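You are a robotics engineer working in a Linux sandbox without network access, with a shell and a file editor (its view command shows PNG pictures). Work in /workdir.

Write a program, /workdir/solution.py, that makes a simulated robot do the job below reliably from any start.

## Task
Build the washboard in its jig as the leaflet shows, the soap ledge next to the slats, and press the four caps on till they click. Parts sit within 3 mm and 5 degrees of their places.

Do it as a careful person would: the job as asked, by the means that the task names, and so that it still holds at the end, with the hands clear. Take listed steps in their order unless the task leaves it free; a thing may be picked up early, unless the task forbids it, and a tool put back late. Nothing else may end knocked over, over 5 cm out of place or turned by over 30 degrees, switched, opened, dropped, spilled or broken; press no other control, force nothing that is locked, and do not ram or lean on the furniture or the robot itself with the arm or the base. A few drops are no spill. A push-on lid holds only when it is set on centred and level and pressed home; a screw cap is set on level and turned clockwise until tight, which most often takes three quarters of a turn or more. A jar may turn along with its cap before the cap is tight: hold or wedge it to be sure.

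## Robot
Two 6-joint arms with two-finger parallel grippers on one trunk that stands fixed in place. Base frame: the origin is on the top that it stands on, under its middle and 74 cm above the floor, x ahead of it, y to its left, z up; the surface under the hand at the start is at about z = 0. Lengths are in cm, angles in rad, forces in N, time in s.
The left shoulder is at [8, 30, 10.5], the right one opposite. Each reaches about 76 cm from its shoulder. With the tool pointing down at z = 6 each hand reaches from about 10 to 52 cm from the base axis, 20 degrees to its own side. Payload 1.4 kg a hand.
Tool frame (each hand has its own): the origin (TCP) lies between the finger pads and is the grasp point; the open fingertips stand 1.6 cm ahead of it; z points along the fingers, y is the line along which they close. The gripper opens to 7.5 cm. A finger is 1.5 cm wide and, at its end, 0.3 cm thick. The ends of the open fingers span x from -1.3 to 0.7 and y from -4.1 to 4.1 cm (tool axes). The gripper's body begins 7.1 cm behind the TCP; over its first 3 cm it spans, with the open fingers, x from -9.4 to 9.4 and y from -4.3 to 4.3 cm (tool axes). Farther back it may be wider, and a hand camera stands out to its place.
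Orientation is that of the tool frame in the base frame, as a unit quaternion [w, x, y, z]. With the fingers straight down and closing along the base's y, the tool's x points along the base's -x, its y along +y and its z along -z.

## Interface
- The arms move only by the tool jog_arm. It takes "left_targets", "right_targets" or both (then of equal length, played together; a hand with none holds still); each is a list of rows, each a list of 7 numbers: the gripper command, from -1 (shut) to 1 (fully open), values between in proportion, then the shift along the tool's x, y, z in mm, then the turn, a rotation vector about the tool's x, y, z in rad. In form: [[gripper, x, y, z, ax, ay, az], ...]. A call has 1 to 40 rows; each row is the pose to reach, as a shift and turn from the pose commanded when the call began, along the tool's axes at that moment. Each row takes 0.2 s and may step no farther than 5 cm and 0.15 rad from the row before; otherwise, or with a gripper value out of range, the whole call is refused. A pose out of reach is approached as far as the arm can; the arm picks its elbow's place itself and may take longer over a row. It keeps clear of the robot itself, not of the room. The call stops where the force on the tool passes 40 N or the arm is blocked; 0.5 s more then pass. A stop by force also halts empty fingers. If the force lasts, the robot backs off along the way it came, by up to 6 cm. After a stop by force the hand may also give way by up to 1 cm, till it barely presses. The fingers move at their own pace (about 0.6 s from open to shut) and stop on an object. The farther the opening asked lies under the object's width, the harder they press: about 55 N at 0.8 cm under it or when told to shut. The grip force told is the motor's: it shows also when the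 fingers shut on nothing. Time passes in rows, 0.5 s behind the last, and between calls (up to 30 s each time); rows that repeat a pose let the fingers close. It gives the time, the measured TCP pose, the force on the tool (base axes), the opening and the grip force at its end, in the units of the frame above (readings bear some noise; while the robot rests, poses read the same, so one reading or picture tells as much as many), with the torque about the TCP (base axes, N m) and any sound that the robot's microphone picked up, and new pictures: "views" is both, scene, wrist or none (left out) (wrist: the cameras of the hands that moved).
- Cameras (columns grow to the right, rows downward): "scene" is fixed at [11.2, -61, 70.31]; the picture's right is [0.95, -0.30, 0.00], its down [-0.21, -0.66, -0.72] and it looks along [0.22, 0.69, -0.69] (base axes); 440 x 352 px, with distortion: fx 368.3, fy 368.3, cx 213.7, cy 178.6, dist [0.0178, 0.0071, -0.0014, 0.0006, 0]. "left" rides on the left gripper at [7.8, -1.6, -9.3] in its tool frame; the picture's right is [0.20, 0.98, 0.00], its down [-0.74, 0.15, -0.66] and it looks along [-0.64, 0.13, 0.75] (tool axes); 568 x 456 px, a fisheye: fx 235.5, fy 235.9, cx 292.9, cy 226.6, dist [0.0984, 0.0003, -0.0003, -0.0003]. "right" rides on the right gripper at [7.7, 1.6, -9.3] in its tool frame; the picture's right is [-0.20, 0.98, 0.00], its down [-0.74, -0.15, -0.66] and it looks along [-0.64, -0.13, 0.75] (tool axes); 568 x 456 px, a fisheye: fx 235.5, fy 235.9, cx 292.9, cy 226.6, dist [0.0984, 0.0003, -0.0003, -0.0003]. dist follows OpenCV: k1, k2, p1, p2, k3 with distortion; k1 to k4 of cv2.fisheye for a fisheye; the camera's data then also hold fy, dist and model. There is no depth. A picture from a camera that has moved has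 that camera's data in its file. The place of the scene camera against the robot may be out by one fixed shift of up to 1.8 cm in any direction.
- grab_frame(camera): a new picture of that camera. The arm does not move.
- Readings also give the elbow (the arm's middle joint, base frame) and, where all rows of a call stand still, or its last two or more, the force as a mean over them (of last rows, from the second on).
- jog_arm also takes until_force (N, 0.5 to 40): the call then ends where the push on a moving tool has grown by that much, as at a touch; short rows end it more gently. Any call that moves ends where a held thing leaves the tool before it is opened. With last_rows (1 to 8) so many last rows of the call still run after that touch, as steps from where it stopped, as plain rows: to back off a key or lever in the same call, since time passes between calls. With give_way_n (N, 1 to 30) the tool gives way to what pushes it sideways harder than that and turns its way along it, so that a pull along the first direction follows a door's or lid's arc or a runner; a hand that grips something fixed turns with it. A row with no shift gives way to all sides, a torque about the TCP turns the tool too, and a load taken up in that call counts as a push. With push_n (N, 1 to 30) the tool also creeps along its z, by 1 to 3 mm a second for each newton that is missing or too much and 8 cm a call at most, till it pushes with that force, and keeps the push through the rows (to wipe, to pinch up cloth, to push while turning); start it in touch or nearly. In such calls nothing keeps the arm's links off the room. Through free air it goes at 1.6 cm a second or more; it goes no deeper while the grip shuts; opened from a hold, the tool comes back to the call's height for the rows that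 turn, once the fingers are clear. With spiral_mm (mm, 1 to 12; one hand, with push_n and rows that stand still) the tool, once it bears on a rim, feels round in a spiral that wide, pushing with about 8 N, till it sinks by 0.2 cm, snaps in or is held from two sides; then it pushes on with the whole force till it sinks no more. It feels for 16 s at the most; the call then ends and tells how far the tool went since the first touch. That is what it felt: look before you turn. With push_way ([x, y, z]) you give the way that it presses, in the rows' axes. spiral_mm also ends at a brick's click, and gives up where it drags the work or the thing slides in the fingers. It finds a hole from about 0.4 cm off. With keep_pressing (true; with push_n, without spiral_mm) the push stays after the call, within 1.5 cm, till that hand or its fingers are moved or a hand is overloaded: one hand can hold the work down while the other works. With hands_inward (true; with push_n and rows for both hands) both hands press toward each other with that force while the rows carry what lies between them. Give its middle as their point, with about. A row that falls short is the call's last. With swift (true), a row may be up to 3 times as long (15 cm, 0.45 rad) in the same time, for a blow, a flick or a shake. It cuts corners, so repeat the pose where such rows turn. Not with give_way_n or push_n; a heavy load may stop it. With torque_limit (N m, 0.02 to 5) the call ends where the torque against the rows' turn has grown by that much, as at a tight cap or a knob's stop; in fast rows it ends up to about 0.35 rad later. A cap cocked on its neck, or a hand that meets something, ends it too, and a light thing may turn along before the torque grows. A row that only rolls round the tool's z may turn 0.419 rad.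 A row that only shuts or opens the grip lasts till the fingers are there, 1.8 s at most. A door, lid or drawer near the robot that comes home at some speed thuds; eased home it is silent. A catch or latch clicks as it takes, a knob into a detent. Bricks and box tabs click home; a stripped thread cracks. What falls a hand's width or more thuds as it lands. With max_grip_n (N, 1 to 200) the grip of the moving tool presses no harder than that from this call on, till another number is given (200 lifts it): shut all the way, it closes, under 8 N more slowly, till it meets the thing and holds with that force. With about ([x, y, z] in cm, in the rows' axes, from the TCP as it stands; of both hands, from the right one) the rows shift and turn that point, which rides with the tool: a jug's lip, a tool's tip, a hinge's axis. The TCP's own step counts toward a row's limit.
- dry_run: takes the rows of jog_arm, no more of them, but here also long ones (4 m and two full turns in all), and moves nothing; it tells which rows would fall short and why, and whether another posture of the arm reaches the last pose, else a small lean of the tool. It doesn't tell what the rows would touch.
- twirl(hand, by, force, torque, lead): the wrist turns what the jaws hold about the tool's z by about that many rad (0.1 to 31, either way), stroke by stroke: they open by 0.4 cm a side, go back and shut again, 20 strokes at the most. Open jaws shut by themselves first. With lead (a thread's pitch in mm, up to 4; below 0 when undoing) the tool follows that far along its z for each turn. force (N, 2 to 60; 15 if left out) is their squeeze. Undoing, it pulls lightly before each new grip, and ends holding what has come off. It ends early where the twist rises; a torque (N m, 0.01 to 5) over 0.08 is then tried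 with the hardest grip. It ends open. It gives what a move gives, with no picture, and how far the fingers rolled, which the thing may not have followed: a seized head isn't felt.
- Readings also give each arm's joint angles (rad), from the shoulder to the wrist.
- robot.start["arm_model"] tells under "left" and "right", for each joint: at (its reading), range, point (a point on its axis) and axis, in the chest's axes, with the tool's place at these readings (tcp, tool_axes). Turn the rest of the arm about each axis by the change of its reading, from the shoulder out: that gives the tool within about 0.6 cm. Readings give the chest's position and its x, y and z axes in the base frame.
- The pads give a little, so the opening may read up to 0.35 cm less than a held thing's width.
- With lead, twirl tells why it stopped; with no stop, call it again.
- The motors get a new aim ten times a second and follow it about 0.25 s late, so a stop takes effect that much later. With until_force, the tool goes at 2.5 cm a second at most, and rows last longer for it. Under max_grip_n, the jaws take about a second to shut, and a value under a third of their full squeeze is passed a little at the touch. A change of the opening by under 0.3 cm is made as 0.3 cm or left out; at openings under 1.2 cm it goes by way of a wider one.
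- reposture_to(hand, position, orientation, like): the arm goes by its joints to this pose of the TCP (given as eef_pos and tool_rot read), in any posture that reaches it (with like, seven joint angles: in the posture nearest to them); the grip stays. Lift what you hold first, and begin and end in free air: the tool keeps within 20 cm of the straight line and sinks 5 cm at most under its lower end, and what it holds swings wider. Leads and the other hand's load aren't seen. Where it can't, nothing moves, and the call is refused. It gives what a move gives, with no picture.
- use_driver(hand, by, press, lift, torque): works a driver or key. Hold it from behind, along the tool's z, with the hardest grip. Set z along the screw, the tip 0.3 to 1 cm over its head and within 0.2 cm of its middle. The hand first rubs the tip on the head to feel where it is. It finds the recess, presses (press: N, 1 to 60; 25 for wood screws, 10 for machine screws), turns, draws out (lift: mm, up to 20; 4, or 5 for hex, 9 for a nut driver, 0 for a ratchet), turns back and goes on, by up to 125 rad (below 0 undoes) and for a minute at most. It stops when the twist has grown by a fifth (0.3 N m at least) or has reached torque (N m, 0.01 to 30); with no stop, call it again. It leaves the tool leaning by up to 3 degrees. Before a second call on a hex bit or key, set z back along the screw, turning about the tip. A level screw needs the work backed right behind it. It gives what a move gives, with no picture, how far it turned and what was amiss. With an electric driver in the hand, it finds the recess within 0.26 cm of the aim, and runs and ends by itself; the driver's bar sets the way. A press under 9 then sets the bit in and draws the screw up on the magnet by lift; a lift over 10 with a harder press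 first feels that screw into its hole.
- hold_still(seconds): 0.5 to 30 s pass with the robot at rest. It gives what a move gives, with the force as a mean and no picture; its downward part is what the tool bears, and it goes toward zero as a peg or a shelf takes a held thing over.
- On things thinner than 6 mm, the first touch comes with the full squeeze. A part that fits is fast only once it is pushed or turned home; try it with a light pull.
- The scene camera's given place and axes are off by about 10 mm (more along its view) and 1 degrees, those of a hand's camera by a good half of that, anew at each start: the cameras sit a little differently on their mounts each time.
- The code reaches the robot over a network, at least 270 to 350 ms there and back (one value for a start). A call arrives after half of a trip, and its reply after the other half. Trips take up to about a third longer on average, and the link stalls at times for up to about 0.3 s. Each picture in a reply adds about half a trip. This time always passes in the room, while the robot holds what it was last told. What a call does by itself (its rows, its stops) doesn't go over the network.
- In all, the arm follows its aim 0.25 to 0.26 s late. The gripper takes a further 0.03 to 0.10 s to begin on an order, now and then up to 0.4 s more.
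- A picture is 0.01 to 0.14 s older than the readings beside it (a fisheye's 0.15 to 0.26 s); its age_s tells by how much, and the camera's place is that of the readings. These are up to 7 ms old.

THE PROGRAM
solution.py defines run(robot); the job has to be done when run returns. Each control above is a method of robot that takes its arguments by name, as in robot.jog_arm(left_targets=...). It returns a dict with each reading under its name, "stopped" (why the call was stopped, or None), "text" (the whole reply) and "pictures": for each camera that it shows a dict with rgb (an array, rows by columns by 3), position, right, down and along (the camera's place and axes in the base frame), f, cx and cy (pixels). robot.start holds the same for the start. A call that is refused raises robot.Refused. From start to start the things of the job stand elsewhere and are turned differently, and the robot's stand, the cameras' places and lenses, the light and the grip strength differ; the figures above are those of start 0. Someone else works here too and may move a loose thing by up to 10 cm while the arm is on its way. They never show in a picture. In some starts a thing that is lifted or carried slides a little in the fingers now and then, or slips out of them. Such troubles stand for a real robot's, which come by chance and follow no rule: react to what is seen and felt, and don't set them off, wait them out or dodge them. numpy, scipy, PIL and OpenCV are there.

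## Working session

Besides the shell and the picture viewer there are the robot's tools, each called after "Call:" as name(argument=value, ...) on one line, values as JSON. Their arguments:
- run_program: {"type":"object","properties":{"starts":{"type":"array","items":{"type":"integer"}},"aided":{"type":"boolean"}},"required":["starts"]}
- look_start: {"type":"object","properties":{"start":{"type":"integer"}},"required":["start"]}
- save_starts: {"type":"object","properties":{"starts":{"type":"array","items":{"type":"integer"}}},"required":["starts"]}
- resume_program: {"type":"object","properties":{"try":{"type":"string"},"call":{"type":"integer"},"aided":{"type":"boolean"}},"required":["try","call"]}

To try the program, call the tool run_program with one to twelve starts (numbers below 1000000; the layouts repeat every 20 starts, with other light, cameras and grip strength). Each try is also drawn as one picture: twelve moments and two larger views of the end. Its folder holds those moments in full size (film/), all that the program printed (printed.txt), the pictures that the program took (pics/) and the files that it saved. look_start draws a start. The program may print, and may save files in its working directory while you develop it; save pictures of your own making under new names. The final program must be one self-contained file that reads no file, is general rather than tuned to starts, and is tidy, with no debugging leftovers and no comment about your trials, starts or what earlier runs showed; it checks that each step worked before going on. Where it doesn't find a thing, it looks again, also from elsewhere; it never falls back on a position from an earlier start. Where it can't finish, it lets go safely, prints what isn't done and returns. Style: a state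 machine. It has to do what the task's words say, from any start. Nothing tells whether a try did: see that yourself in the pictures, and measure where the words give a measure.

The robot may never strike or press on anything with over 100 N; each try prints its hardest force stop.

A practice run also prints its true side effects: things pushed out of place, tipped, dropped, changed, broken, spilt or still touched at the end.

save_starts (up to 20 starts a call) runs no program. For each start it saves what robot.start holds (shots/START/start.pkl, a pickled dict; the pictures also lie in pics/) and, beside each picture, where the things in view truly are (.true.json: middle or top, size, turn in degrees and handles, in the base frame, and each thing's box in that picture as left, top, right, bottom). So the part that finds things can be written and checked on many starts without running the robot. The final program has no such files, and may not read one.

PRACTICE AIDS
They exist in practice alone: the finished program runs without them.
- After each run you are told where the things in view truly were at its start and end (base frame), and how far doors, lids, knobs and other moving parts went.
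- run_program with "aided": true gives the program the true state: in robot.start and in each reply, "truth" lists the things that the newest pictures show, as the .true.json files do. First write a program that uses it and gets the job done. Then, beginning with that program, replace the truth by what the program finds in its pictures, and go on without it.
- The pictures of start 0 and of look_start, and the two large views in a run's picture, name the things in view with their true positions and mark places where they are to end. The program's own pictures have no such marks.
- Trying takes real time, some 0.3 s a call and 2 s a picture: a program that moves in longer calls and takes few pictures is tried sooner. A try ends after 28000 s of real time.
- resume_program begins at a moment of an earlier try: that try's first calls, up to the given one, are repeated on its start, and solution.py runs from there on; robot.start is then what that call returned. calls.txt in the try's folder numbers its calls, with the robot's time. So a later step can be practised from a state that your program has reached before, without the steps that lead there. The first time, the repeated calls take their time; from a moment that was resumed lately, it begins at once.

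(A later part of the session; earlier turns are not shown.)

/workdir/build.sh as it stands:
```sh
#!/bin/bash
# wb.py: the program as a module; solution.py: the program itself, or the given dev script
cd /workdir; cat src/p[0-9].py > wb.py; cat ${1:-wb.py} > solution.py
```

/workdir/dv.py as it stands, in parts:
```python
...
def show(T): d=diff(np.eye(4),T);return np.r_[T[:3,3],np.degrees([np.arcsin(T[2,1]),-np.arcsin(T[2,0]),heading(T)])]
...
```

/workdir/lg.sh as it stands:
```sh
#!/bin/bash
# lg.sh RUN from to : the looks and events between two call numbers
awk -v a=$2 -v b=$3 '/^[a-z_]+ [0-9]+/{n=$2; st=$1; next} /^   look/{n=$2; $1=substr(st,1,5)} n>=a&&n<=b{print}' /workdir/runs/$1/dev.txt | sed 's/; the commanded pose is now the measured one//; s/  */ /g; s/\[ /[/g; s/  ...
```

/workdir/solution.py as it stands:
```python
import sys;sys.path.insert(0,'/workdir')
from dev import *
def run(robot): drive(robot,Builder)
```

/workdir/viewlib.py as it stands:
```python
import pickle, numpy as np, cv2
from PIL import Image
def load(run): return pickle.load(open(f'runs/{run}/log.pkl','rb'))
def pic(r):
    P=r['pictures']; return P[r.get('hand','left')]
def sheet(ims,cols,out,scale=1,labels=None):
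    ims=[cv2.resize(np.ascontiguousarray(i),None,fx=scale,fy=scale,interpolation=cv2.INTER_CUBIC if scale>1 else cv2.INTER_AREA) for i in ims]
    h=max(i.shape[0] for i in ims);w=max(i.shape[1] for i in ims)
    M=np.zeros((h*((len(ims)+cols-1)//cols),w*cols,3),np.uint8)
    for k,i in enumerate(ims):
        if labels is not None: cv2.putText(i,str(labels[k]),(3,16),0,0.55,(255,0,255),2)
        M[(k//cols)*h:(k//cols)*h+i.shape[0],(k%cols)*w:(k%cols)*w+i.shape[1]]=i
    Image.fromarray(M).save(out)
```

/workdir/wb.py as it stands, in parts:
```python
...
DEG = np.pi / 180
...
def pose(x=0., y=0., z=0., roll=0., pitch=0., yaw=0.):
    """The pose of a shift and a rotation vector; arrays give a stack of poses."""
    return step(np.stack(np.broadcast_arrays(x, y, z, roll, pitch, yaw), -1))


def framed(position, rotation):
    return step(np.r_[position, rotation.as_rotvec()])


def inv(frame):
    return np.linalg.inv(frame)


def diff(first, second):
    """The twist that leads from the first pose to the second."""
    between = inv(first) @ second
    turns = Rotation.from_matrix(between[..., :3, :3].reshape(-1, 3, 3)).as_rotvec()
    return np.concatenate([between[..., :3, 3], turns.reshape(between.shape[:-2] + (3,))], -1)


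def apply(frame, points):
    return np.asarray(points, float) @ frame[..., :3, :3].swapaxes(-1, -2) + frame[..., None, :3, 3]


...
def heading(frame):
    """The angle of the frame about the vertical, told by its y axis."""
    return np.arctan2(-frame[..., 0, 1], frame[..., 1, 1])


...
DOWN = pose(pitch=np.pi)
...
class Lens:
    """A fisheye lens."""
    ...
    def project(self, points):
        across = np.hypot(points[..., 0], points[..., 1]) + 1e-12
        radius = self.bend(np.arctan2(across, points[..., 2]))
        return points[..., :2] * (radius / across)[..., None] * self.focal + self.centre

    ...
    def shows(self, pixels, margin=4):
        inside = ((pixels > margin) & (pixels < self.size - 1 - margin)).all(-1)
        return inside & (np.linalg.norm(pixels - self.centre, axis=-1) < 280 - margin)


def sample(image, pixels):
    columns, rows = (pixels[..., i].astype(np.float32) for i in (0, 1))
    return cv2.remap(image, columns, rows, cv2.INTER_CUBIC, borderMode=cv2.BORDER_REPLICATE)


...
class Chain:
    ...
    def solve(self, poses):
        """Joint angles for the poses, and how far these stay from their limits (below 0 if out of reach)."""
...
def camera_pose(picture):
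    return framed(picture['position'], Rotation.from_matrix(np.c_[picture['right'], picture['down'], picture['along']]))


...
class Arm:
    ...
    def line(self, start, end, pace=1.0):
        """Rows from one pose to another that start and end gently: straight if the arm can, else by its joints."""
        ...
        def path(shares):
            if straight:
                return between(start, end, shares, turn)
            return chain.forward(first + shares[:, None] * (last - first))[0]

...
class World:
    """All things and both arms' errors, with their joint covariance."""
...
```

View /workdir/v/a.png

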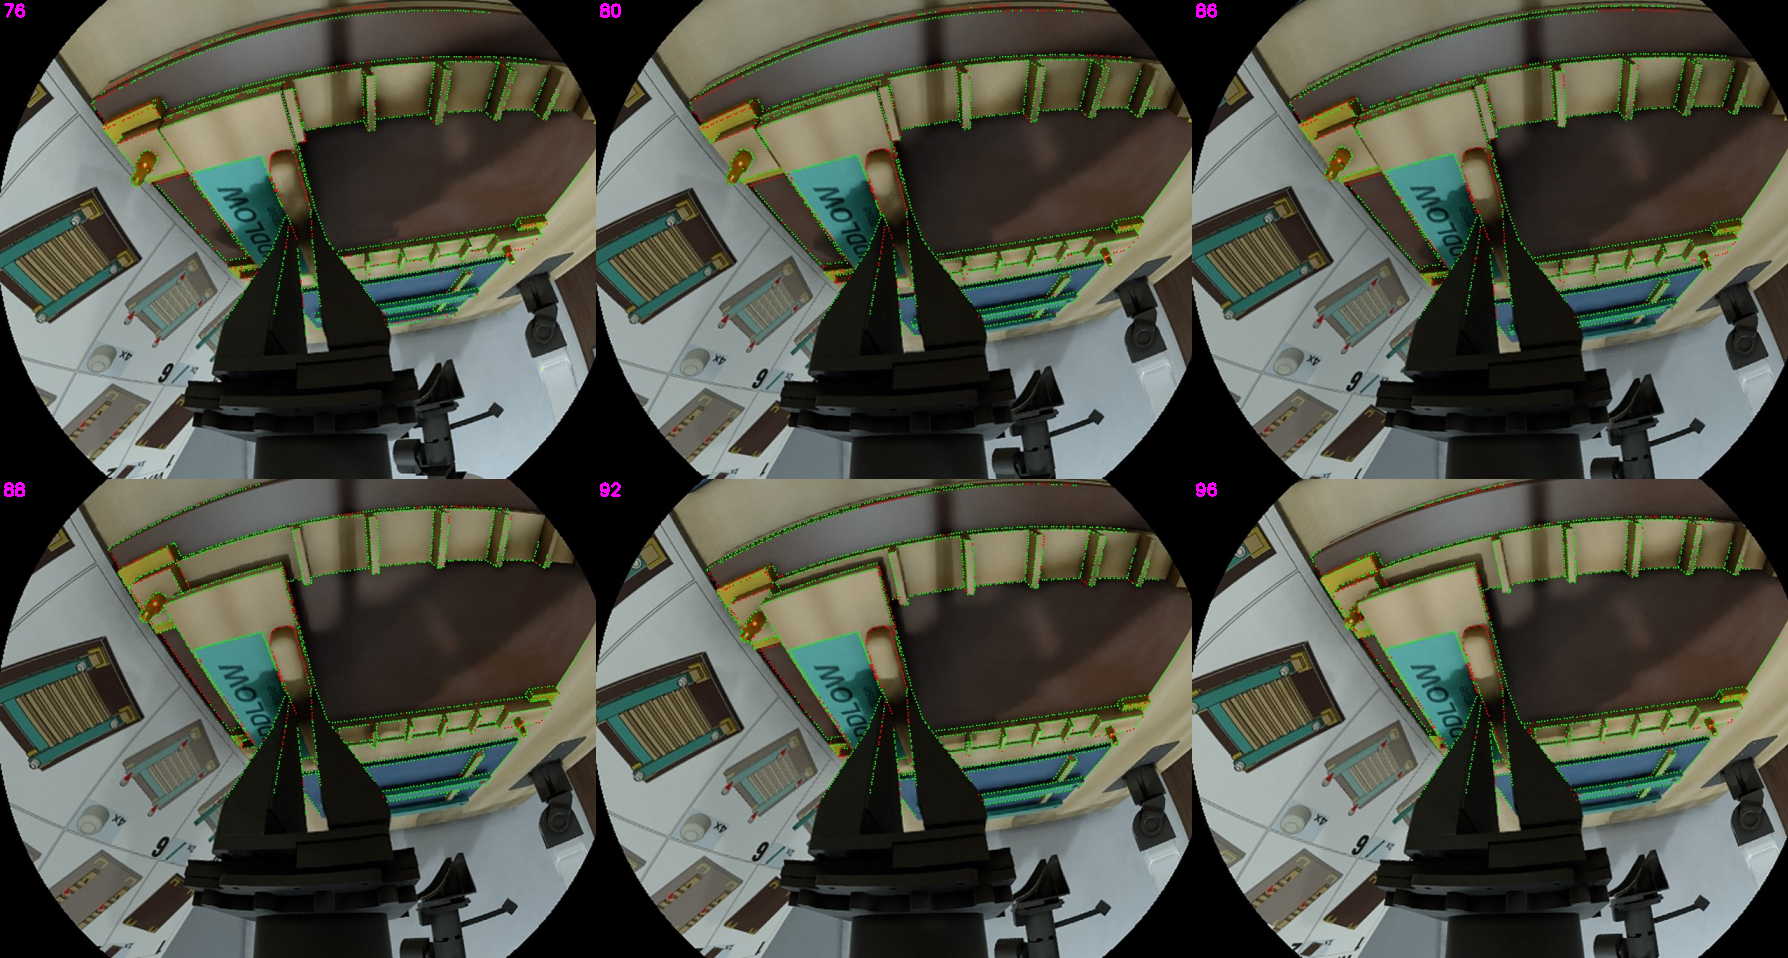

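```bash
cd /workdir && cat > jj.py <<'E'
import pickle,sys
from dv import *
run,a,b=sys.argv[1],int(sys.argv[2]),int(sys.argv[3]);L=pickle.load(open(f'runs/{run}/log.pkl','rb'))
for n in range(a,b+1):
    nm,kw,r=L[n]
    if nm!='jog_arm': continue
    h='right' if 'right_targets' in kw else 'left';w,x,y,z=r[h+'_tool_rot'];T=framed(r[h+'_eef_pos'],Rotation.from_quat([x,y,z,w]))
    print(n,h[0],len(kw[h+'_targets']),show(T@inv(DOWN)).round(1),np.round(r[h+'_joint angles'],2),(r['stopped'] or '')[:40], 'SHORT' if 'short' in r['text'] or 'reach' in r['text'] else '')
print(np.round(L[0][2]['arm_model'][h]['range'],2).tolist())
E
python jj.py 020_start3 66 104; python - <<'E'
import pickle
L=pickle.load(open('/workdir/runs/020_start3/log.pkl','rb'))
print(L[97][2]['text'][:700]);print(L[99][2]['text'][:400])
E
```

```text
66 r 3 [ 47.6 -26.9   4.1   2.2 -16.1  89.8] [ 0.06  0.62  0.    1.32  1.22  1.29 -1.5 ]  
67 r 6 [ 47.4 -27.    5.2   2.7 -16.   89.9] [ 0.06  0.62  0.    1.27  1.27  1.29 -1.5 ]  
69 r 33 [ 45.1  -4.4   6.8   3.1 -14.3  91.3] [ 0.57  0.86  0.    0.81  1.39  1.33 -1.  ]  
71 r 15 [ 45.3  -4.3   6.3   2.7 -14.7  91.7] [ 0.57  0.86  0.    0.83  1.36  1.33 -1.01]  
73 r 15 [ 45.4  -4.2   6.5   2.8 -14.7  91.7] [ 0.57  0.87  0.    0.8   1.38  1.33 -1.01]  
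75 r 40 [ 45.5  -4.3   5.2   2.  -14.7  91.4] [ 0.57  0.84  0.    0.9   1.29  1.33 -1.01]  
77 r 16 [ 45.5  -4.2   6.1   2.6 -12.8  91.2] [ 0.58  0.9   0.    0.77  1.4   1.36 -1.  ]  
79 r 40 [ 45.5  -4.2   5.2   2.2 -12.8  91.3] [ 0.58  0.88  0.    0.84  1.34  1.36 -1.  ]  
81 r 16 [ 45.5  -4.    6.4   2.4 -10.3  91.2] [ 0.6   0.95  0.    0.66  1.47  1.4  -0.98]  
83 r 15 [ 45.5  -4.2   6.3   2.4 -10.2  90.9] [ 0.6   0.94  0.    0.68  1.46  1.4  -0.98]  
85 r 40 [ 45.4  -4.2   5.2   1.9 -10.5  91. ] [ 0.6   0.9   0.    0.79  1.37  1.4  -0.98]  
87 r 17 [46.2 -3.2  6.3  0.7 -9.5 90.9] [ 0.61  1.    0.    0.56  1.49  1.43 -0.96]  
89 r 15 [46.3 -4.   6.4  1.1 -9.9 90.2] [ 0.59  0.97  0.    0.61  1.48  1.42 -0.97]  
91 r 40 [45.9 -4.1  5.9  0.9 -9.7 90.8] [ 0.6   0.93  0.    0.72  1.41  1.42 -0.98]  
93 r 16 [46.  -3.9  6.5  1.7 -9.7 90.2] [ 0.6   0.98  0.    0.59  1.49  1.41 -0.97]  
95 r 15 [ 46.3  -3.7   6.5   0.8 -10.   90.6] [ 0.6   0.98  0.    0.6   1.48  1.42 -0.98]  
97 r 7 [ 46.6  -3.2   6.5   1.2 -10.1  90.4] [ 0.6   1.07  0.    0.42  1.57  1.41 -0.97]  
99 r 8 [46.6 -3.   6.1  1.3 -9.8 90.7] [ 0.61  1.08  0.    0.43  1.56  1.42 -0.96]  
101 r 40 [ 14.9  -3.3   6.5  -0.9 -13.   91.1] [ 1.26  0.02  0.    2.04  0.87  1.52 -0.32]  
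103 r 17 [ 14.9  -3.1   5.9  -0.9 -19.1  90.8] [ 1.24 -0.06  0.    2.14  0.74  1.48 -0.33]  
[[-2.58, 3.02], [-1.54, 2.06], [0.0, 0.0], [0.03, 3.05], [-1.54, 1.54], [0.03, 3.11], [-2.06, 2.06]]
t: 299.3
left_eef_pos: [23.79, 44.25, 12.15]
left_tool_rot: [-0.003, 0.013, 1.0, 0.009]
left_contact_force: [0.1, -0.3, 0.2]
left_mean force: [0.02, -0.2, -0.03]
left_wrist_torque: [0.03, -0.01, 0.01]
left_width: 7.49
left_gripper_force: 0.0
left_joint angles: [-0.557, -0.037, 0.0, 1.878, 1.297, 1.588, -0.581]
left_elbow: [6.89, 30.49, 36.9]
right_eef_pos: [46.64, -3.18, 6.51]
right_tool_rot: [-0.055, 0.706, -0.702, -0.07]
right_contact_force: [5.0, 4.3, 2.9]
right_mean force: [-3.2, -1.72, 0.21]
right_wrist_torque: [0.0, 0.02, 0.06]
right_width: 1.12
right_gripper_force: 60.0
right_joint angles: [0.602, 1.073, 0.0, 0.417, 1.567, 1.412, -0.967]
right_elbow: [26.81, -15.71, 23.11]
right joint
t: 304.0
left_eef_pos: [23.79, 44.25, 12.15]
left_tool_rot: [-0.003, 0.013, 1.0, 0.009]
left_contact_force: [-0.1, 0.6, 0.1]
left_mean force: [0.14, -0.07, 0.0]
left_wrist_torque: [0.0, -0.01, 0.03]
left_width: 7.49
left_gripper_force: 0.1
left_joint angles: [-0.557, -0.037, 0.0, 1.878, 1.297, 1.588, -0.583]
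left_elbow: [6.89, 30.49, 36.9]
right_eef_pos: [46.57, -3.01, 6.09]
right_tool_rot: [-0.05
```

```bash
cd /workdir && W=150 ./lg.sh 020_start11 58 125 | grep -v "recover: the place" | head -50; python jj.py 020_start11 100 124
```

```text
check 59 l stile n304 s.67 off [-.02 -.03 .05 -.15 -.28 -.01] j332 s.71
== the name board right seat at [49.8 -15.4 1.6 .3 -.1 -91.4] cost 1.8 grip [2.2 -2. 2.7 0. -30. 180.] t 170.9
reach 63 r name board n327 s.69 off [1.96 .4 3.61 .65 .05 -.17] j180 s.68
reach 65 r name board n308 s.66 off [1.11 .09 1.67 .03 -.29 .16] j122 s.60
reach 67 r name board n307 s.68 off [.1 -.09 .08 -.09 -.19 .01] j87 s.62
carry 70 r name board n288 s.65 off [23.19 1.93 .12 -1.03 .56 -1.47] G [-.02 -.03 -.07 -.23 .95 .05] j98 s.60
carry 72 r name board n295 s.58 off [.21 -.31 1.59 -1.19 -1.25 .17] G [-.02 -.03 -.07 -.23 .95 .05] j312 s.63
align 74 r name board n296 s.56 off [.17 -.13 .81 -.68 .07 .06] G [-.02 -.04 -.07 -.39 1.57 .23] j333 s.62
align 76 r name board n291 s.58 off [.01 -.03 .88 -.61 -.18 .02] G [-.02 -.04 -.07 -.38 1.57 .23] j318 s.62
lower 78 r name board n294 s.59 off [-.38 .11 .77 1.2 .22 .44] G [.01 -.04 -.03 -.06 1.07 .33] j310 s.61
align 80 r name board n287 s.61 off [-.17 -.1 1.03 -.39 .87 .16] G [-.04 -.04 -.04 -.22 2.13 .34] j311 s.64
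align 82 r name board n286 s.58 off [.07 -.14 .93 -.29 -.24 .03] G [-.04 -.04 -.04 -.22 2.13 .34] j325 s.62
lower 84 r name board n301 s.59 off [-.4 .27 .78 1.23 .43 .69] G [-.03 -.04 -.01 -.04 1.91 .37] j301 s.62
align 86 r name board n300 s.57 off [-.03 .09 1.38 -.1 .05 -.03] G [-.03 -.04 -.01 -.04 1.91 .37] j302 s.62
lower 88 r name board n283 s.64 off [-.14 .01 .23 -.07 .57 .26] G [-.06 -.03 -.01 -.11 2.55 .38] j343 s.61
align 90 r name board n307 s.59 off [-.22 .07 1.56 -.1 -.04 .21] G [-.06 -.03 -.01 -.11 2.55 .38] j294 s.61
align 92 r name board n302 s.57 off [-.07 .06 1.16 -.25 -.18 .27] G [-.06 -.03 -.01 -.11 2.55 .38] j315 s.64
lower 94 r name board n302 s.63 off [-.01 -.03 .26 -.11 .97 .03] G [.05 -.06 .07 -.33 3.08 .44] j337 s.61
align 96 r name board n301 s.58 off [-.25 -.17 1.3 -.34 -.12 .14] G [.05 -.06 .07 -.33 3.08 .44] j300 s.62
align 98 r name board n300 s.59 off [-.04 -.09 1.07 -.24 -.17 -.1] G [.05 -.06 .07 -.33 3.08 .44] j318 s.63
lower 100 r name board n290 s.59 off [-.27 .01 .32 .05 1.78 .29] G [-.12 -.04 .05 -.36 4.49 .49] j332 s.61
align 102 r name board n307 s.57 off [-.21 .05 1.52 .06 .1 -0.] G [-.12 -.04 .05 -.36 4.49 .49] j299 s.59
align 104 r name board n303 s.59 off [-.15 -0. 1.15 -.26 -.04 -.2] G [-.12 -.04 .05 -.36 4.49 .49] j319 s.60
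lower 106 r name board n303 s.60 off [.07 -.06 .13 -.04 -.3 .31] G [.03 -.05 .12 -.31 4.12 .44] j350 s.61
check 110 r name board n308 s.66 off [.07 -.07 .1 .48 -.29 -0.] j431 s.58
== slat 1 left seat at [25.8 -14.8 1.6 -.9 -.3 -91.3] cost .9 grip [-1.8 0. 2.7 -0. -16. 0.] t 331.0
 TROUBLE slat 1, reach: there is no free way
 TROUBLE Not done: slat 1, slat 2, slat 3, slat 4, slat 5, the right strip, the left strip, the far left cap, the near left cap, the far right cap, th
 TROUBLE slat 1, give_up: there is no free way
101 r 16 [ 45.5   6.4   7.4  -1.6 -26.5  91.9] [ 0.7   1.03  0.    0.5   1.3   1.23 -0.86]  
103 r 15 [ 45.4   6.4   7.   -1.2 -26.4  91.8] [ 0.7   1.02  0.    0.52  1.28  1.23 -0.85]  
105 r 40 [ 45.4   6.3   5.8  -1.3 -26.5  92.2] [ 0.7   0.99  0.    0.64  1.2   1.22 -0.86]  
107 r 3 [ 45.4   6.3   5.9  -1.4 -26.5  92.2] [ 0.7   0.99  0.    0.64  1.2   1.22 -0.86]  
108 r 11 [ 44.9   5.9   5.4   1.4 -24.4  92.8] [ 0.7   1.08  0.    0.48  1.34  1.22 -0.87]  
109 r 5 [ 43.    5.6   5.7   6.  -23.5  93.9] [ 0.7   1.12  0.    0.38  1.47  1.18 -0.88]  
111 r 3 [ 43.    5.6   5.6   6.  -23.5  93.9] [ 0.7   1.12  0.    0.38  1.47  1.18 -0.88]  
112 r 3 [ 43.    5.6   5.6   6.  -23.5  93.9] [ 0.7   1.12  0.    0.38  1.47  1.18 -0.88]  
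113 r 3 [ 43.    5.6   5.6   6.  -23.5  93.9] [ 0.7   1.12  0.    0.38  1.47  1.18 -0.88]  
114 r 3 [ 43.    5.5   5.6   6.  -23.5  93.9] [ 0.7   1.12  0.    0.38  1.47  1.18 -0.88]  
115 r 3 [ 43.    5.5   5.6   5.9 -23.4  93.8] [ 0.7   1.12  0.    0.38  1.47  1.18 -0.88]  
116 r 3 [ 43.    5.5   5.6   5.9 -23.4  93.8] [ 0.7   1.12  0.    0.38  1.47  1.18 -0.88]  
117 r 3 [ 43.    5.5   5.6   5.9 -23.4  93.8] [ 0.7   1.12  0.    0.38  1.47  1.18 -0.88]  
118 r 3 [ 43.    5.5   5.6   5.9 -23.4  93.7] [ 0.7   1.12  0.    0.38  1.47  1.18 -0.88]  
119 r 3 [ 43.    5.5   5.6   5.9 -23.4  93.7] [ 0.7   1.12  0.    0.38  1.47  1.18 -0.88]  
120 r 3 [ 43.    5.5   5.6   5.9 -23.4  93.7] [ 0.7   1.12  0.    0.38  1.47  1.18 -0.88]  
121 r 3 [ 43.    5.5   5.6   5.9 -23.4  93.7] [ 0.7   1.12  0.    0.38  1.47  1.18 -0.88]  
122 r 3 [ 43.    5.5   5.6   5.9 -23.4  93.7] [ 0.7   1.12  0.    0.38  1.47  1.18 -0.88]  
123 r 3 [ 43.    5.5   5.6   5.9 -23.4  93.7] [ 0.7   1.12  0.    0.38  1.47  1.18 -0.88]  
124 r 3 [ 43.    5.5   5.6   5.9 -23.4  93.7] [ 0.7   1.12  0.    0.38  1.47  1.18 -0.88]  
[[-2.58, 3.02], [-1.54, 2.06], [0.0, 0.0], [0.03, 3.05], [-1.54, 1.54], [0.03, 3.11], [-2.06, 2.06]]
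```

```bash
cd /workdir && W=150 ./lg.sh 020_start12 36 66 | head -30; python jj.py 020_start12 38 58; ls runs/020_start12
```

```text
carry 36 l stile n306 s.68 off [-.57 25.13 .75 -.05 .89 3.38] G [.13 -.01 -.01 -.08 -.16 -.04] j522 s.56
carry 38 l stile n296 s.67 off [-.03 .01 1.78 .62 -.02 .01] G [.13 -.01 -.01 -.08 -.16 -.04] j628 s.65
align 40 l stile n325 s.68 off [-.09 .02 1.07 .32 -.08 -.07] G [.12 -.01 .03 -.08 -.38 -.09] j642 s.68
lower 42 l stile n306 s.66 off [.2 -.05 .11 -.39 -.62 -.05] G [.12 -.01 .03 -.08 -.38 -.09] j645 s.66
check 46 l stile n370 s.70 off [.17 -.03 .06 .08 -.15 .02] j498 s.65
== the left stile left seat at [28.9 31.7 1.6 .3 .1 3.] cost .6 grip [-6.3 0. 1.9 -0. -8. 0.] t 142.3
reach 48 l stile n360 s.70 off [.76 .02 4.21 -.05 .32 -0.] j268 s.73
reach 50 l stile n389 s.71 off [.42 -.01 2.11 -.33 .19 .12] j263 s.74
reach 52 l stile n368 s.68 off [.31 -.01 .71 -.28 .59 .17] j226 s.73
reach 54 l stile n372 s.66 off [.3 -.01 .71 -.29 .56 .18] j229 s.75
 TROUBLE the left stile, reach: the fingers do not get about the part
== the left stile left seat at [28.9 31.7 1.6 .1 0. 2.7] cost .6 grip [-6.3 0. 1.9 -0. -8. -0.] t 164.0
reach 58 l stile n371 s.71 off [.63 -0. 4.29 -.12 .2 .1] j263 s.73
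reach 60 l stile n367 s.71 off [.23 0. 2.13 -.01 .02 .15] j256 s.73
reach 62 l stile n352 s.68 off [.18 0. .9 0. .24 .14] j232 s.75
reach 64 l stile n355 s.66 off [.17 .01 .89 .01 .21 .13] j226 s.73
 TROUBLE the left stile, reach: the fingers do not get about the part
== the left stile left seat at [28.9 31.7 1.6 0. -0. 2.8] cost .6 grip [-6.3 0. 1.9 -0. -8. 0.] t 181.8
39 l 15 [31.8 -4.7  5.  -1.3 -7.5  4.4] [0.88 0.66 0.   1.22 1.16 1.67 0.96]  
41 l 40 [32.  -4.7  4.  -1.9 -8.   4.3] [0.88 0.66 0.   1.26 1.11 1.66 0.96]  
43 l 3 [32.  -4.7  4.  -1.9 -7.8  4.3] [0.88 0.66 0.   1.26 1.11 1.66 0.96]  
44 l 8 [32.1 -4.7  6.4 -1.7 -7.8  4.5] [0.88 0.66 0.   1.18 1.2  1.67 0.96]  
45 l 5 [32.  -4.7  8.4 -1.9 -7.8  4.5] [0.88 0.66 0.   1.1  1.28 1.66 0.96]  
47 l 17 [23.1 30.9  7.8 -0.5 -8.5  7. ] [-0.07 -0.35  0.    2.29  1.06  1.57  0.05]  
49 l 17 [23.1 31.   5.7 -0.7 -8.5  7. ] [-0.08 -0.34  0.    2.36  0.97  1.56  0.05]  
51 l 17 [23.2 30.9  4.3 -0.8 -8.8  6.8] [-0.07 -0.33  0.    2.41  0.9   1.56  0.05]  SHORT
53 l 15 [23.2 30.9  4.3 -0.8 -8.8  6.8] [-0.07 -0.33  0.    2.41  0.9   1.56  0.05]  SHORT
55 l 3 [23.2 30.9  4.3 -0.8 -8.8  6.8] [-0.07 -0.33  0.    2.41  0.9   1.56  0.05]  
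56 l 9 [23.  31.  10.1 -0.7 -8.3  6.8] [-0.08 -0.36  0.    2.2   1.16  1.56  0.04]  
57 l 5 [23.  30.9  7.9 -0.7 -8.5  6.7] [-0.07 -0.36  0.    2.29  1.06  1.57  0.05]  
[[-2.58, 3.02], [-1.54, 2.06], [0.0, 0.0], [0.03, 3.05], [-1.54, 1.54], [0.03, 3.11], [-2.06, 2.06]]
calls.txt
ck
dev.txt
film
film.png
log.pkl
ov
pics
printed.txt
solution.py
```

```bash
cd /workdir && python - <<'E'
import pickle
L=pickle.load(open('/workdir/runs/020_start12/log.pkl','rb'))
for n in (51,):
    print([l for l in L[n][2]['text'].split('\n') if not l.startswith(('left_','right_'))]); print(L[n][2].keys())
L=pickle.load(open('/workdir/runs/020_start4/log.pkl','rb'))
for n,(a,b,r) in enumerate(L):
    if r.get('stopped'): print(n,[l for l in r['text'].split('\n') if not l.startswith(('left_','right_'))])
import glob,re,collections
C=collections.Counter()
for f in sorted(glob.glob('/workdir/runs/0[12]*/log.pkl'))[-16:]:
    L=pickle.load(open(f,'rb'))
    for n,(a,b,r) in enumerate(L):
        for l in r['text'].split('\n'):
            if not l.startswith(('left_','right_','t:','chest')) and a=='jog_arm': C[(f[14:25],re.sub(r'[-\d.]+','#',l)[:150])]+=1
for k,v in C.items():
    if 'short' in k[1] or 'reach' in k[1] or 'block' in k[1]: print(v,k)
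E
cp shots/12/pics/000_scene.png v/a.png 2>/dev/null || ls shots/12
```

```text
['t: 156.5', "left hand out of reach, approached as far as the arm can: row 5 (row 5: the arm would meet the robot's body; short by 0.5 cm and 0.0 rad)", "left joints allow a turn about the tool's z of: [0.0, -2.269]", 'chest position: [-0.0, -0.01, 10.51]', 'chest axes: [[1.0, 0.0, 0.0], [0.0, 1.0, 0.0], [0.0, 0.0, 1.0]]']
dict_keys(['stopped', 'text', 't', 'left_eef_pos', 'left_tool_rot', 'left_contact_force', 'left_wrist_torque', 'left_width', 'left_gripper_force', 'left_joint angles', 'left_elbow', 'left hand out of reach, approached as far as the arm can', 'right_eef_pos', 'right_tool_rot', 'right_contact_force', 'right_wrist_torque', 'right_width', 'right_gripper_force', 'right_joint angles', 'right_elbow', "left joints allow a turn about the tool's z of", 'chest position', 'chest axes', 'pictures'])
58 ['t: 172.6', "left joints allow a turn about the tool's z of: [1.571, -2.618]", 'the left forearm leant on something, up to 11 N', 'chest position: [0.01, -0.01, 10.49]', 'chest axes: [[1.0, 0.0, 0.0], [0.0, 1.0, 0.0], [0.0, 0.0, 1.0]]', 'stops so far: 1', 'stopped in row 20 (left hand): the arm was blocked; the commanded pose is now the measured one']
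24 ('020_start12', "left hand out of reach, approached as far as the arm can: row # (row #: the arm would meet the robot's body; short by # cm and # rad)")
1 ('020_start3/', "right hand out of reach, approached as far as the arm can: row # (row #: the arm would meet the robot's body; short by # cm and # rad)")
16 ('020_start3/', "left hand out of reach, approached as far as the arm can: row # (row #: the arm would meet the robot's body; short by # cm and # rad)")
4 ('020_start3/', "stopped in row # (left hand): the arm was blocked (arm near the robot's body); the commanded pose is now the measured one")
1 ('020_start3/', 'stopped in row # (left hand): the arm was blocked; the commanded pose is now the measured one')
1 ('020_start4/', 'stopped in row # (left hand): the arm was blocked; the commanded pose is now the measured one')
```

```bash
cd /workdir && python jj.py 020_start4 50 64;  W=150 ./lg.sh 020_start4 52 64 | head; sed -n 56,60p runs/020_start4/calls.txt | cut -c1-200; python - <<'E'
from viewlib import *
import glob
print(glob.glob('runs/020_start4/film/*'))
a=np.array(Image.open(sorted(glob.glob('runs/020_start4/film/*'))[1]).convert('RGB'))
b=np.array(Image.open(sorted(glob.glob('runs/020_start4/film/*'))[2]).convert('RGB'))
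sheet([a,b],2,'v/a.png',1)
E
```

```text
50 l 15 [27.7 -3.5  4.9  1.9 -4.9  2.9] [0.94 0.6  0.   1.34 1.19 1.66 0.99]  
52 l 40 [27.7 -3.6  3.7  1.5 -5.2  3. ] [0.94 0.6  0.   1.38 1.13 1.66 0.99]  
54 l 3 [27.7 -3.6  3.7  1.6 -5.2  3.1] [0.94 0.6  0.   1.38 1.13 1.66 0.99]  
55 l 8 [27.8 -3.6  6.   2.  -5.1  3. ] [0.94 0.59 0.   1.3  1.23 1.66 0.99]  
56 l 5 [27.9 -3.7  8.   1.8 -5.3  3.1] [0.94 0.59 0.   1.22 1.3  1.66 0.99]  
58 l 20 [23.5 42.3 11.8 -1.3  2.8  4. ] [-0.52 -0.02  0.    1.88  1.33  1.57 -0.45] stopped in row 20 (left hand): the arm w 
59 l 3 [23.5 42.3 11.8 -1.3  2.8  3.9] [-0.52 -0.02  0.    1.88  1.33  1.57 -0.45]  
60 l 5 [23.5 42.3 11.9 -1.3  2.8  3.9] [-0.52 -0.02  0.    1.88  1.34  1.57 -0.45]  
61 r 19 [ 43.1 -37.    8.7  -3.8  -7.7  90.1] [-0.13  0.34  0.    1.56  1.19  1.43 -1.71]  
63 r 17 [ 43.3 -36.7   6.4  -3.7  -8.1  91.3] [-0.13  0.36  0.    1.63  1.11  1.42 -1.73]  
[[-2.58, 3.02], [-1.54, 2.06], [0.0, 0.0], [0.03, 3.05], [-1.54, 1.54], [0.03, 3.11], [-2.06, 2.06]]
lower 53 l stile n347 s.64 off [.02 -.05 .05 -.17 -.02 .03] G [-.1 0. -.04 -.05 .11 .07] j250 s.73
check 57 l stile n325 s.68 off [.01 -.05 .05 -.06 -.17 -.03] j324 s.76
== the name board right seat at [44.8 -35.4 1.6 1. -.1 -91.] cost .7 grip [1.6 -2. 2.7 -0. -8. 180.] t 166.6
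 !! 58 stopped in row 20 (left hand): the arm was blocked None
 TROUBLE the name board, reach: stopped in row 20 (left hand): the arm was blocked
== the name board right seat at [44.8 -35.4 1.6 1. -.1 -91.] cost .7 grip [1.6 -2. 2.7 -0. -8. 180.] t 175.8
reach 62 r name board n341 s.63 off [.31 .06 4.34 -.54 -.29 -1.36] j238 s.76
reach 64 r name board n312 s.66 off [.44 .18 2. -.22 .23 -.04] j183 s.73
56 166.6 s jog_arm
57 166.9 s grab_frame
58 172.6 s jog_arm
59 173.9 s jog_arm
60 175.8 s jog_arm
['runs/020_start4/film/11_1129s.png', 'runs/020_start4/film/10_990s.png', 'runs/020_start4/film/07_484s.png', 'runs/020_start4/film/06_346s.png', 'runs/020_start4/film/03_131s.png', 'runs/020_start4/film/00_0s.png', 'runs/020_start4/film/01_48s.png', 'runs/020_start4/film/05_273s.png', 'runs/020_start4/film/09_845s.png', 'runs/020_start4/film/08_610s.png', 'runs/020_start4/film/02_84s.png', 'runs/020_start4/film/04_186s.png']
```

```bash
cd /workdir && python - <<'E'
from viewlib import *
import glob
ims=[np.array(Image.open(f'runs/020_start4/film/{n}.png').convert('RGB')) for n in ('03_131s','04_186s')]
print(ims[0].shape)
sheet(ims,2,'v/a.png',1.3)
E
```

```text
(400, 640, 3)
```

View /workdir/v/a.png

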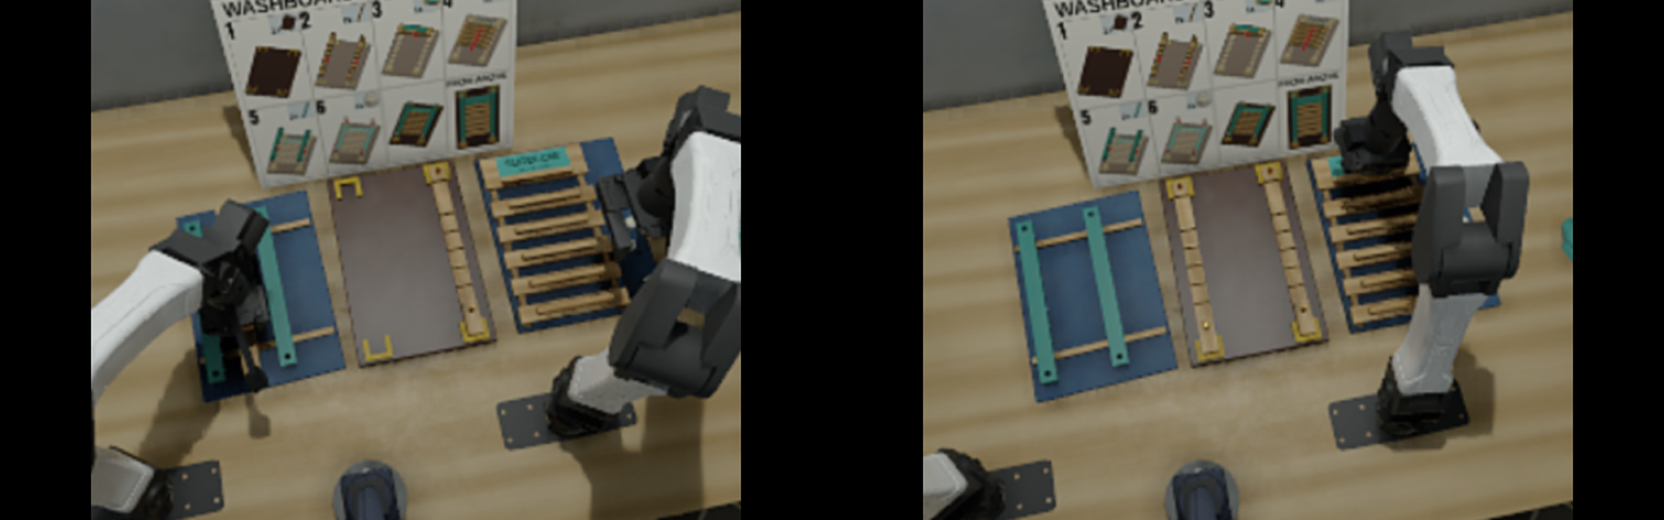

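```bash
cd /workdir && ls shots/4 shots/4/pics; python - <<'E'
from viewlib import *
import glob,json,pickle
s=pickle.load(open('shots/4/start.pkl','rb'))
L=pickle.load(open('runs/020_start4/log.pkl','rb'))
ims=[s['pictures'][k]['rgb'] for k in ('scene','left','right')]+[L[62][2]['pictures']['right']['rgb']]
ims=[cv2.resize(i,(710,570)) for i in ims]
sheet(ims,2,'v/a.png',1)
print(s['pictures']['scene']['position'])
for f in glob.glob('shots/4/pics/*scene*.true.json'):
    for t in json.load(open(f)): 
        if not any(k in t['name'] for k in ('slat','cap','stile','strip')): print(t['name'],t.get('centre'),t.get('size'))
print([l for l in L[58][2]['text'].split('\n') if l.startswith('left_')])
print(np.round(L[58][1]['left_targets'][-6:],2))
E
```

```text
shots/4:
pics
start.pkl

shots/4/pics:
000_left.json
000_left.png
000_left.true.json
000_right.json
000_right.png
000_right.true.json
000_scene.json
000_scene.png
000_scene.true.json
[ -1.06  -2.27 102.62]Traceback (most recent call last):
  File "<stdin>", line 11, in <module>
  File "<stdin>", line 11, in <genexpr>
TypeError: string indices must be integers, not 'str'
```

View /workdir/v/a.png

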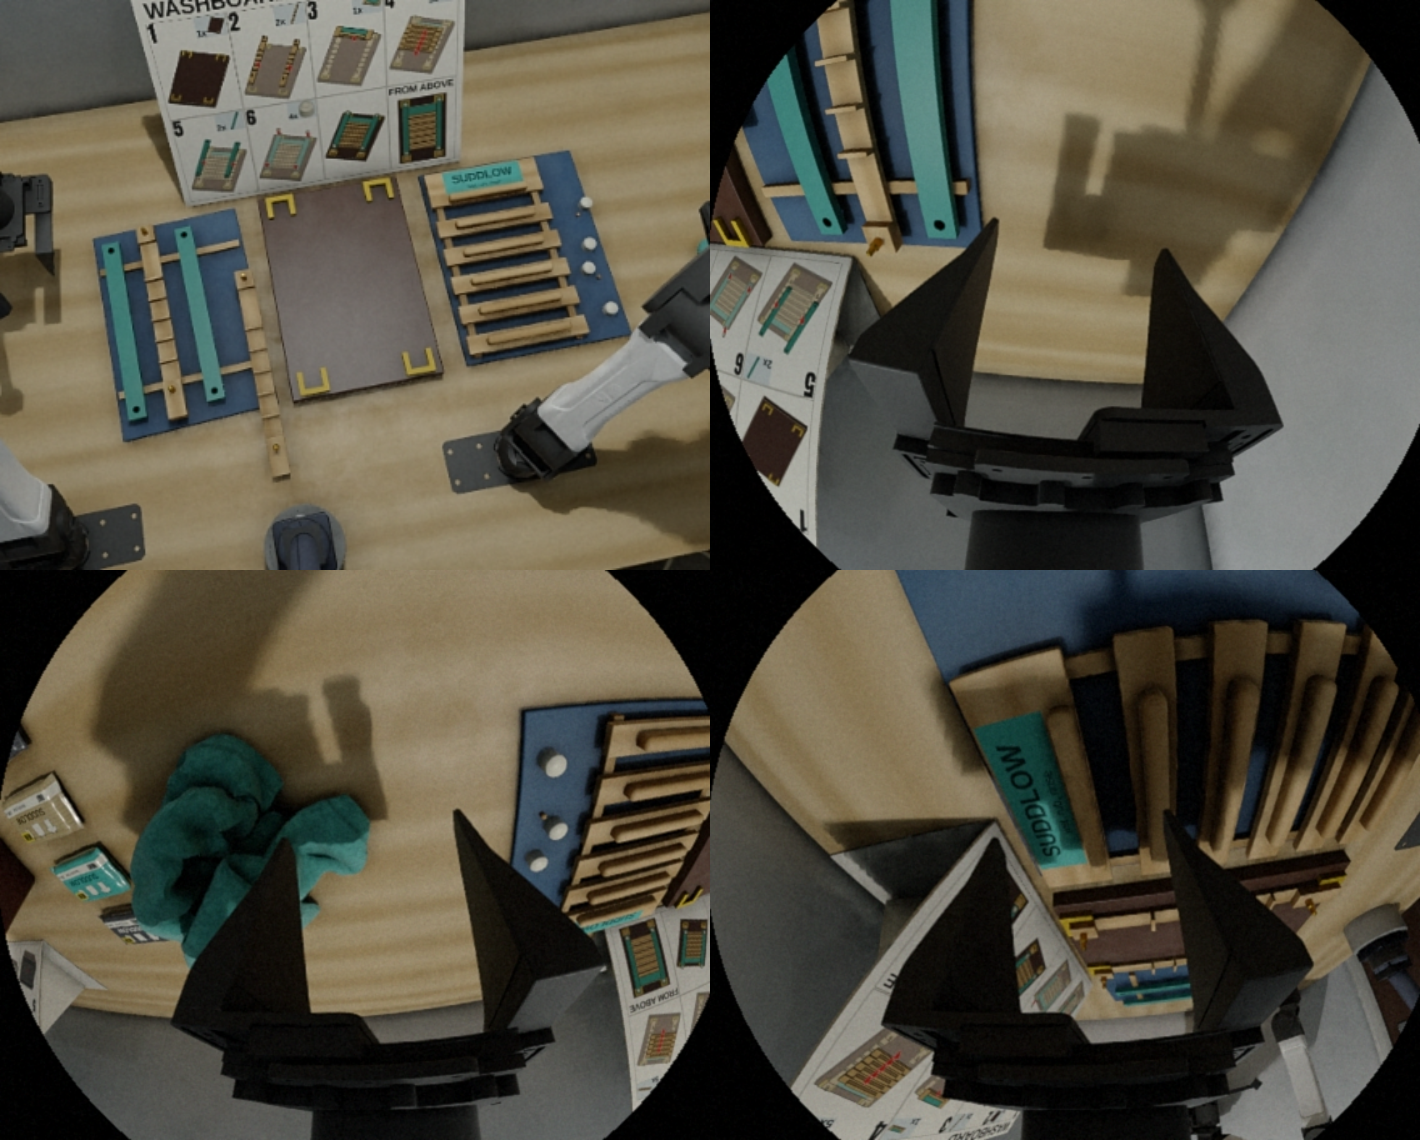

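```bash
cd /workdir && cat > t13.py <<'E'
from dv import *
from viewlib import *
import pickle,json,glob
ims=[];lab=[]
for s in (4,12,11,3,0,9):
    S=pickle.load(open(f'shots/{s}/start.pkl','rb'))
    T=[t for f in glob.glob(f'shots/{s}/pics/*.true.json') for t in json.load(open(f))['things']] if 0 else None
    y,x=np.mgrid[-110:110:.4,0:80:.4];out=np.zeros(x.shape+(3,),np.uint8);best=np.full(x.shape,1e9)
    for k in ('left','right'):
        p=S['pictures'][k];lens=Lens(p);cam=camera_pose(p);loc=apply(inv(cam),np.dstack([x,y,0*x]));px=lens.project(loc);d=np.linalg.norm(loc,axis=2)
        ok=lens.shows(px)&(d<best);best[ok]=d[ok];out[ok]=sample(p['rgb'],px)[ok]
    out=np.ascontiguousarray(out.transpose(1,0,2)[::-1,::-1])
    for yy in range(-100,101,10): cv2.line(out,(int((110-yy)/.4),190),(int((110-yy)/.4),200 if yy%50 else 170),(255,0,0))
    ims.append(out);lab.append(str(s))
sheet(ims,2,'v/a.png',1.5,labels=lab)
E
python t13.py; python -c "
import json;d=json.load(open('shots/4/pics/000_scene.true.json'));print(type(d),list(d)[:5])"; cat t7.py | head -20
```

```text
<class 'dict'> ['time_s', 'things']
from dv import *
def layout(s):
    th={}
    for k in(s,s+20):
      for c in ('scene','left','right'):
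        for t in json.load(open(f'shots/{k}/pics/000_{c}.true.json'))['things']:
            if t['name'] in KIND: th[(t['name'],tuple(t['centre']))]=t
    TR=[true_pose(t) for t in th.values()]
    if not any(k=='slat board' for k,T in TR):
        S=[T for k,T in TR if k=='slat'];N=[T for k,T in TR if k=='name board']
        TR.append(('slat board',pose(N[0][0,3]-11.3 if N else min(T[0,3] for T in S)+12.6,S[0][1,3]-3,0)))
    if not any(k=='jig' for k,T in TR):
        T=[T for k,T in TR if k=='slat board'][0];TR.append(('jig',pose(T[0,3]-.3,T[1,3]+25.6,0)))
    return TR
if __name__=='__main__':
  for s in range(20):
    W=World(SimpleNamespace(start=pickle.load(open(f'shots/{s}/start.pkl','rb'))));init_truth(W,layout(s));J=W.of_kind('jig')[0].pose;out=[];t=time.time()
    G=[('stile',pose(0,y,1.8)) for y in(-7.3,7.3)]+[('name board',pose(NAME_X,0,2.5,yaw=-np.pi/2))]+[('slat',pose(x,0,2.5,yaw=-np.pi/2)) for x in SLAT_X]+[('strip',pose(1.2,y,3.4)) for y in(-7.3,7.3)]+[('cap',pose(x,y,5.05)) for y in(7.3,-7.3) for x in STUD_X[::-1]]
    done=[]
    for k,g in G:
```

View /workdir/v/a.png

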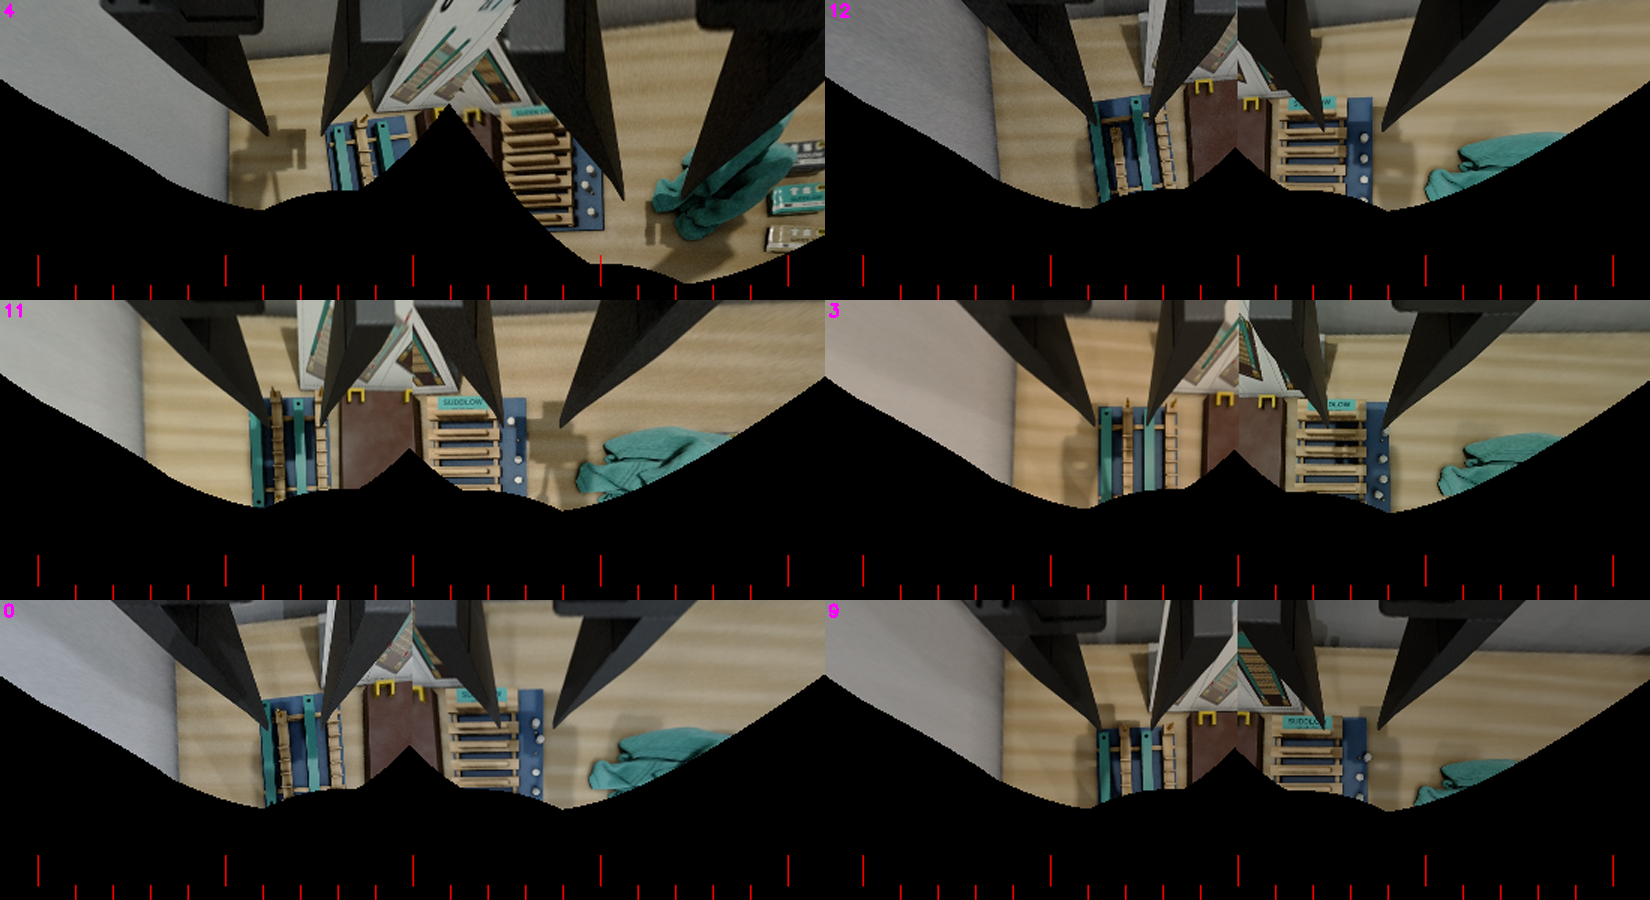

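```bash
cd /workdir && cat > x4.py <<'E'
import sys;sys.path.insert(0,'/workdir')
from wb import *
import pickle
def run(robot):
    W=World(robot);rng=np.random.default_rng(0);out=[]
    for arm,sg in zip(W.arms,(1,-1)):
        n=3000
        P=pose(rng.uniform(11,27,n),sg*rng.uniform(-14,46,n),rng.uniform(2,14,n),yaw=rng.uniform(-180,180,n)*DEG)@pose(pitch=-rng.uniform(-20,30,n)*DEG)@DOWN
        ok=arm.chain.solve(P)[1]>0.1
        for T in P[ok][:450 if sg>0 else 200]:
            ref=arm.read
            via=pose(30,sg*30,14,yaw=heading(T)/2)@DOWN
            rows=[[0.,*(diff(ref,F)*(10,10,10,1,1,1)).tolist()] for F in (via,T)]
            try: r=robot.dry_run(**{arm.name+'_targets':rows})
            except robot.Refused as e: r={'text':'REFUSED '+str(e)}
            out.append((arm.name,T,r['text']))
    pickle.dump(out,open('dry.pkl','wb'))
E
./build.sh x4.py
```

```text
(no output)
```

Call:
run_program(starts=[0])

```text
start 0: the program ran to its end; ended at 185 s after 650 calls; force stops 0; side effects: none; picture: runs/021_start0/film.png
truly, at the start (base frame, cm): notched stile middle [33.6, 33.1, 3.3], turned -87.0 degrees; cover strip middle [38.1, 37.3, 2.1], turned -88.0 degrees; notched stile middle [38.7, 21.7, 3.3], turned -88.0 degrees; cover strip middle [38.5, 26.9, 2.1], turned -88.0 degrees; ribbed slat middle [26.2, -20.0, 2.4], turned -90.0 degrees; ribbed slat middle [30.6, -20.0, 2.4], turned -90.0 degrees; ribbed slat middle [35.0, -20.0, 2.4], turned -90.0 degrees; ribbed slat middle [39.4, -20.0, 2.4], turned -90.0 degrees; ribbed slat middle [43.8, -20.0, 2.4], turned -90.0 degrees; name board middle [50.1, -20.0, 2.4], turned -90.0 degrees; stud cap middle [27.8, -32.8, 1.6], turned 90.0 degrees; stud cap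 middle [32.8, -32.8, 1.6], turned 90.0 degrees; stud cap middle [41.0, -33.9, 1.6], turned 92.0 degrees; stud cap middle [44.9, -32.8, 1.6], turned 86.0 degrees; stile board middle [38.4, 29.5, 0.8], turned -88.0 degrees; slat board middle [38.8, -23.0, 0.8], turned -90.0 degrees
truly, at the end (base frame, cm): notched stile middle [33.6, 33.1, 3.3], turned -87.0 degrees; cover strip middle [38.1, 37.3, 2.1], turned -88.0 degrees; notched stile middle [38.7, 21.7, 3.3], turned -88.0 degrees; cover strip middle [38.5, 26.9, 2.1], turned -88.0 degrees; ribbed slat middle [26.2, -20.0, 2.4], turned -90.0 degrees; ribbed slat middle [30.6, -20.0, 2.4], turned -90.0 degrees; ribbed slat middle [35.0, -20.0, 2.4], turned -90.0 degrees; ribbed slat middle [39.4, -20.0, 2.4], turned -90.0 degrees; ribbed slat middle [43.8, -20.0, 2.4], turned -90.0 degrees; name board middle [50.1, -20.0, 2.4], turned -90.0 degrees; stud cap middle [27.8, -32.8, 1.6], turned 90.0 degrees; stud cap middle [32.8, -32.8, 1.6], turned 90.0 degrees; stud cap middle [41.0, -33.9, 1.6], turned 92.0 degrees; stud cap middle [44.9, -32.8, 1.6], turned 86.0 degrees; stile board middle [38.4, 29.5, 0.8], turned -88.0 degrees; slat board middle [38.8, -23.0, 0.8], turned -90.0 degrees
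```

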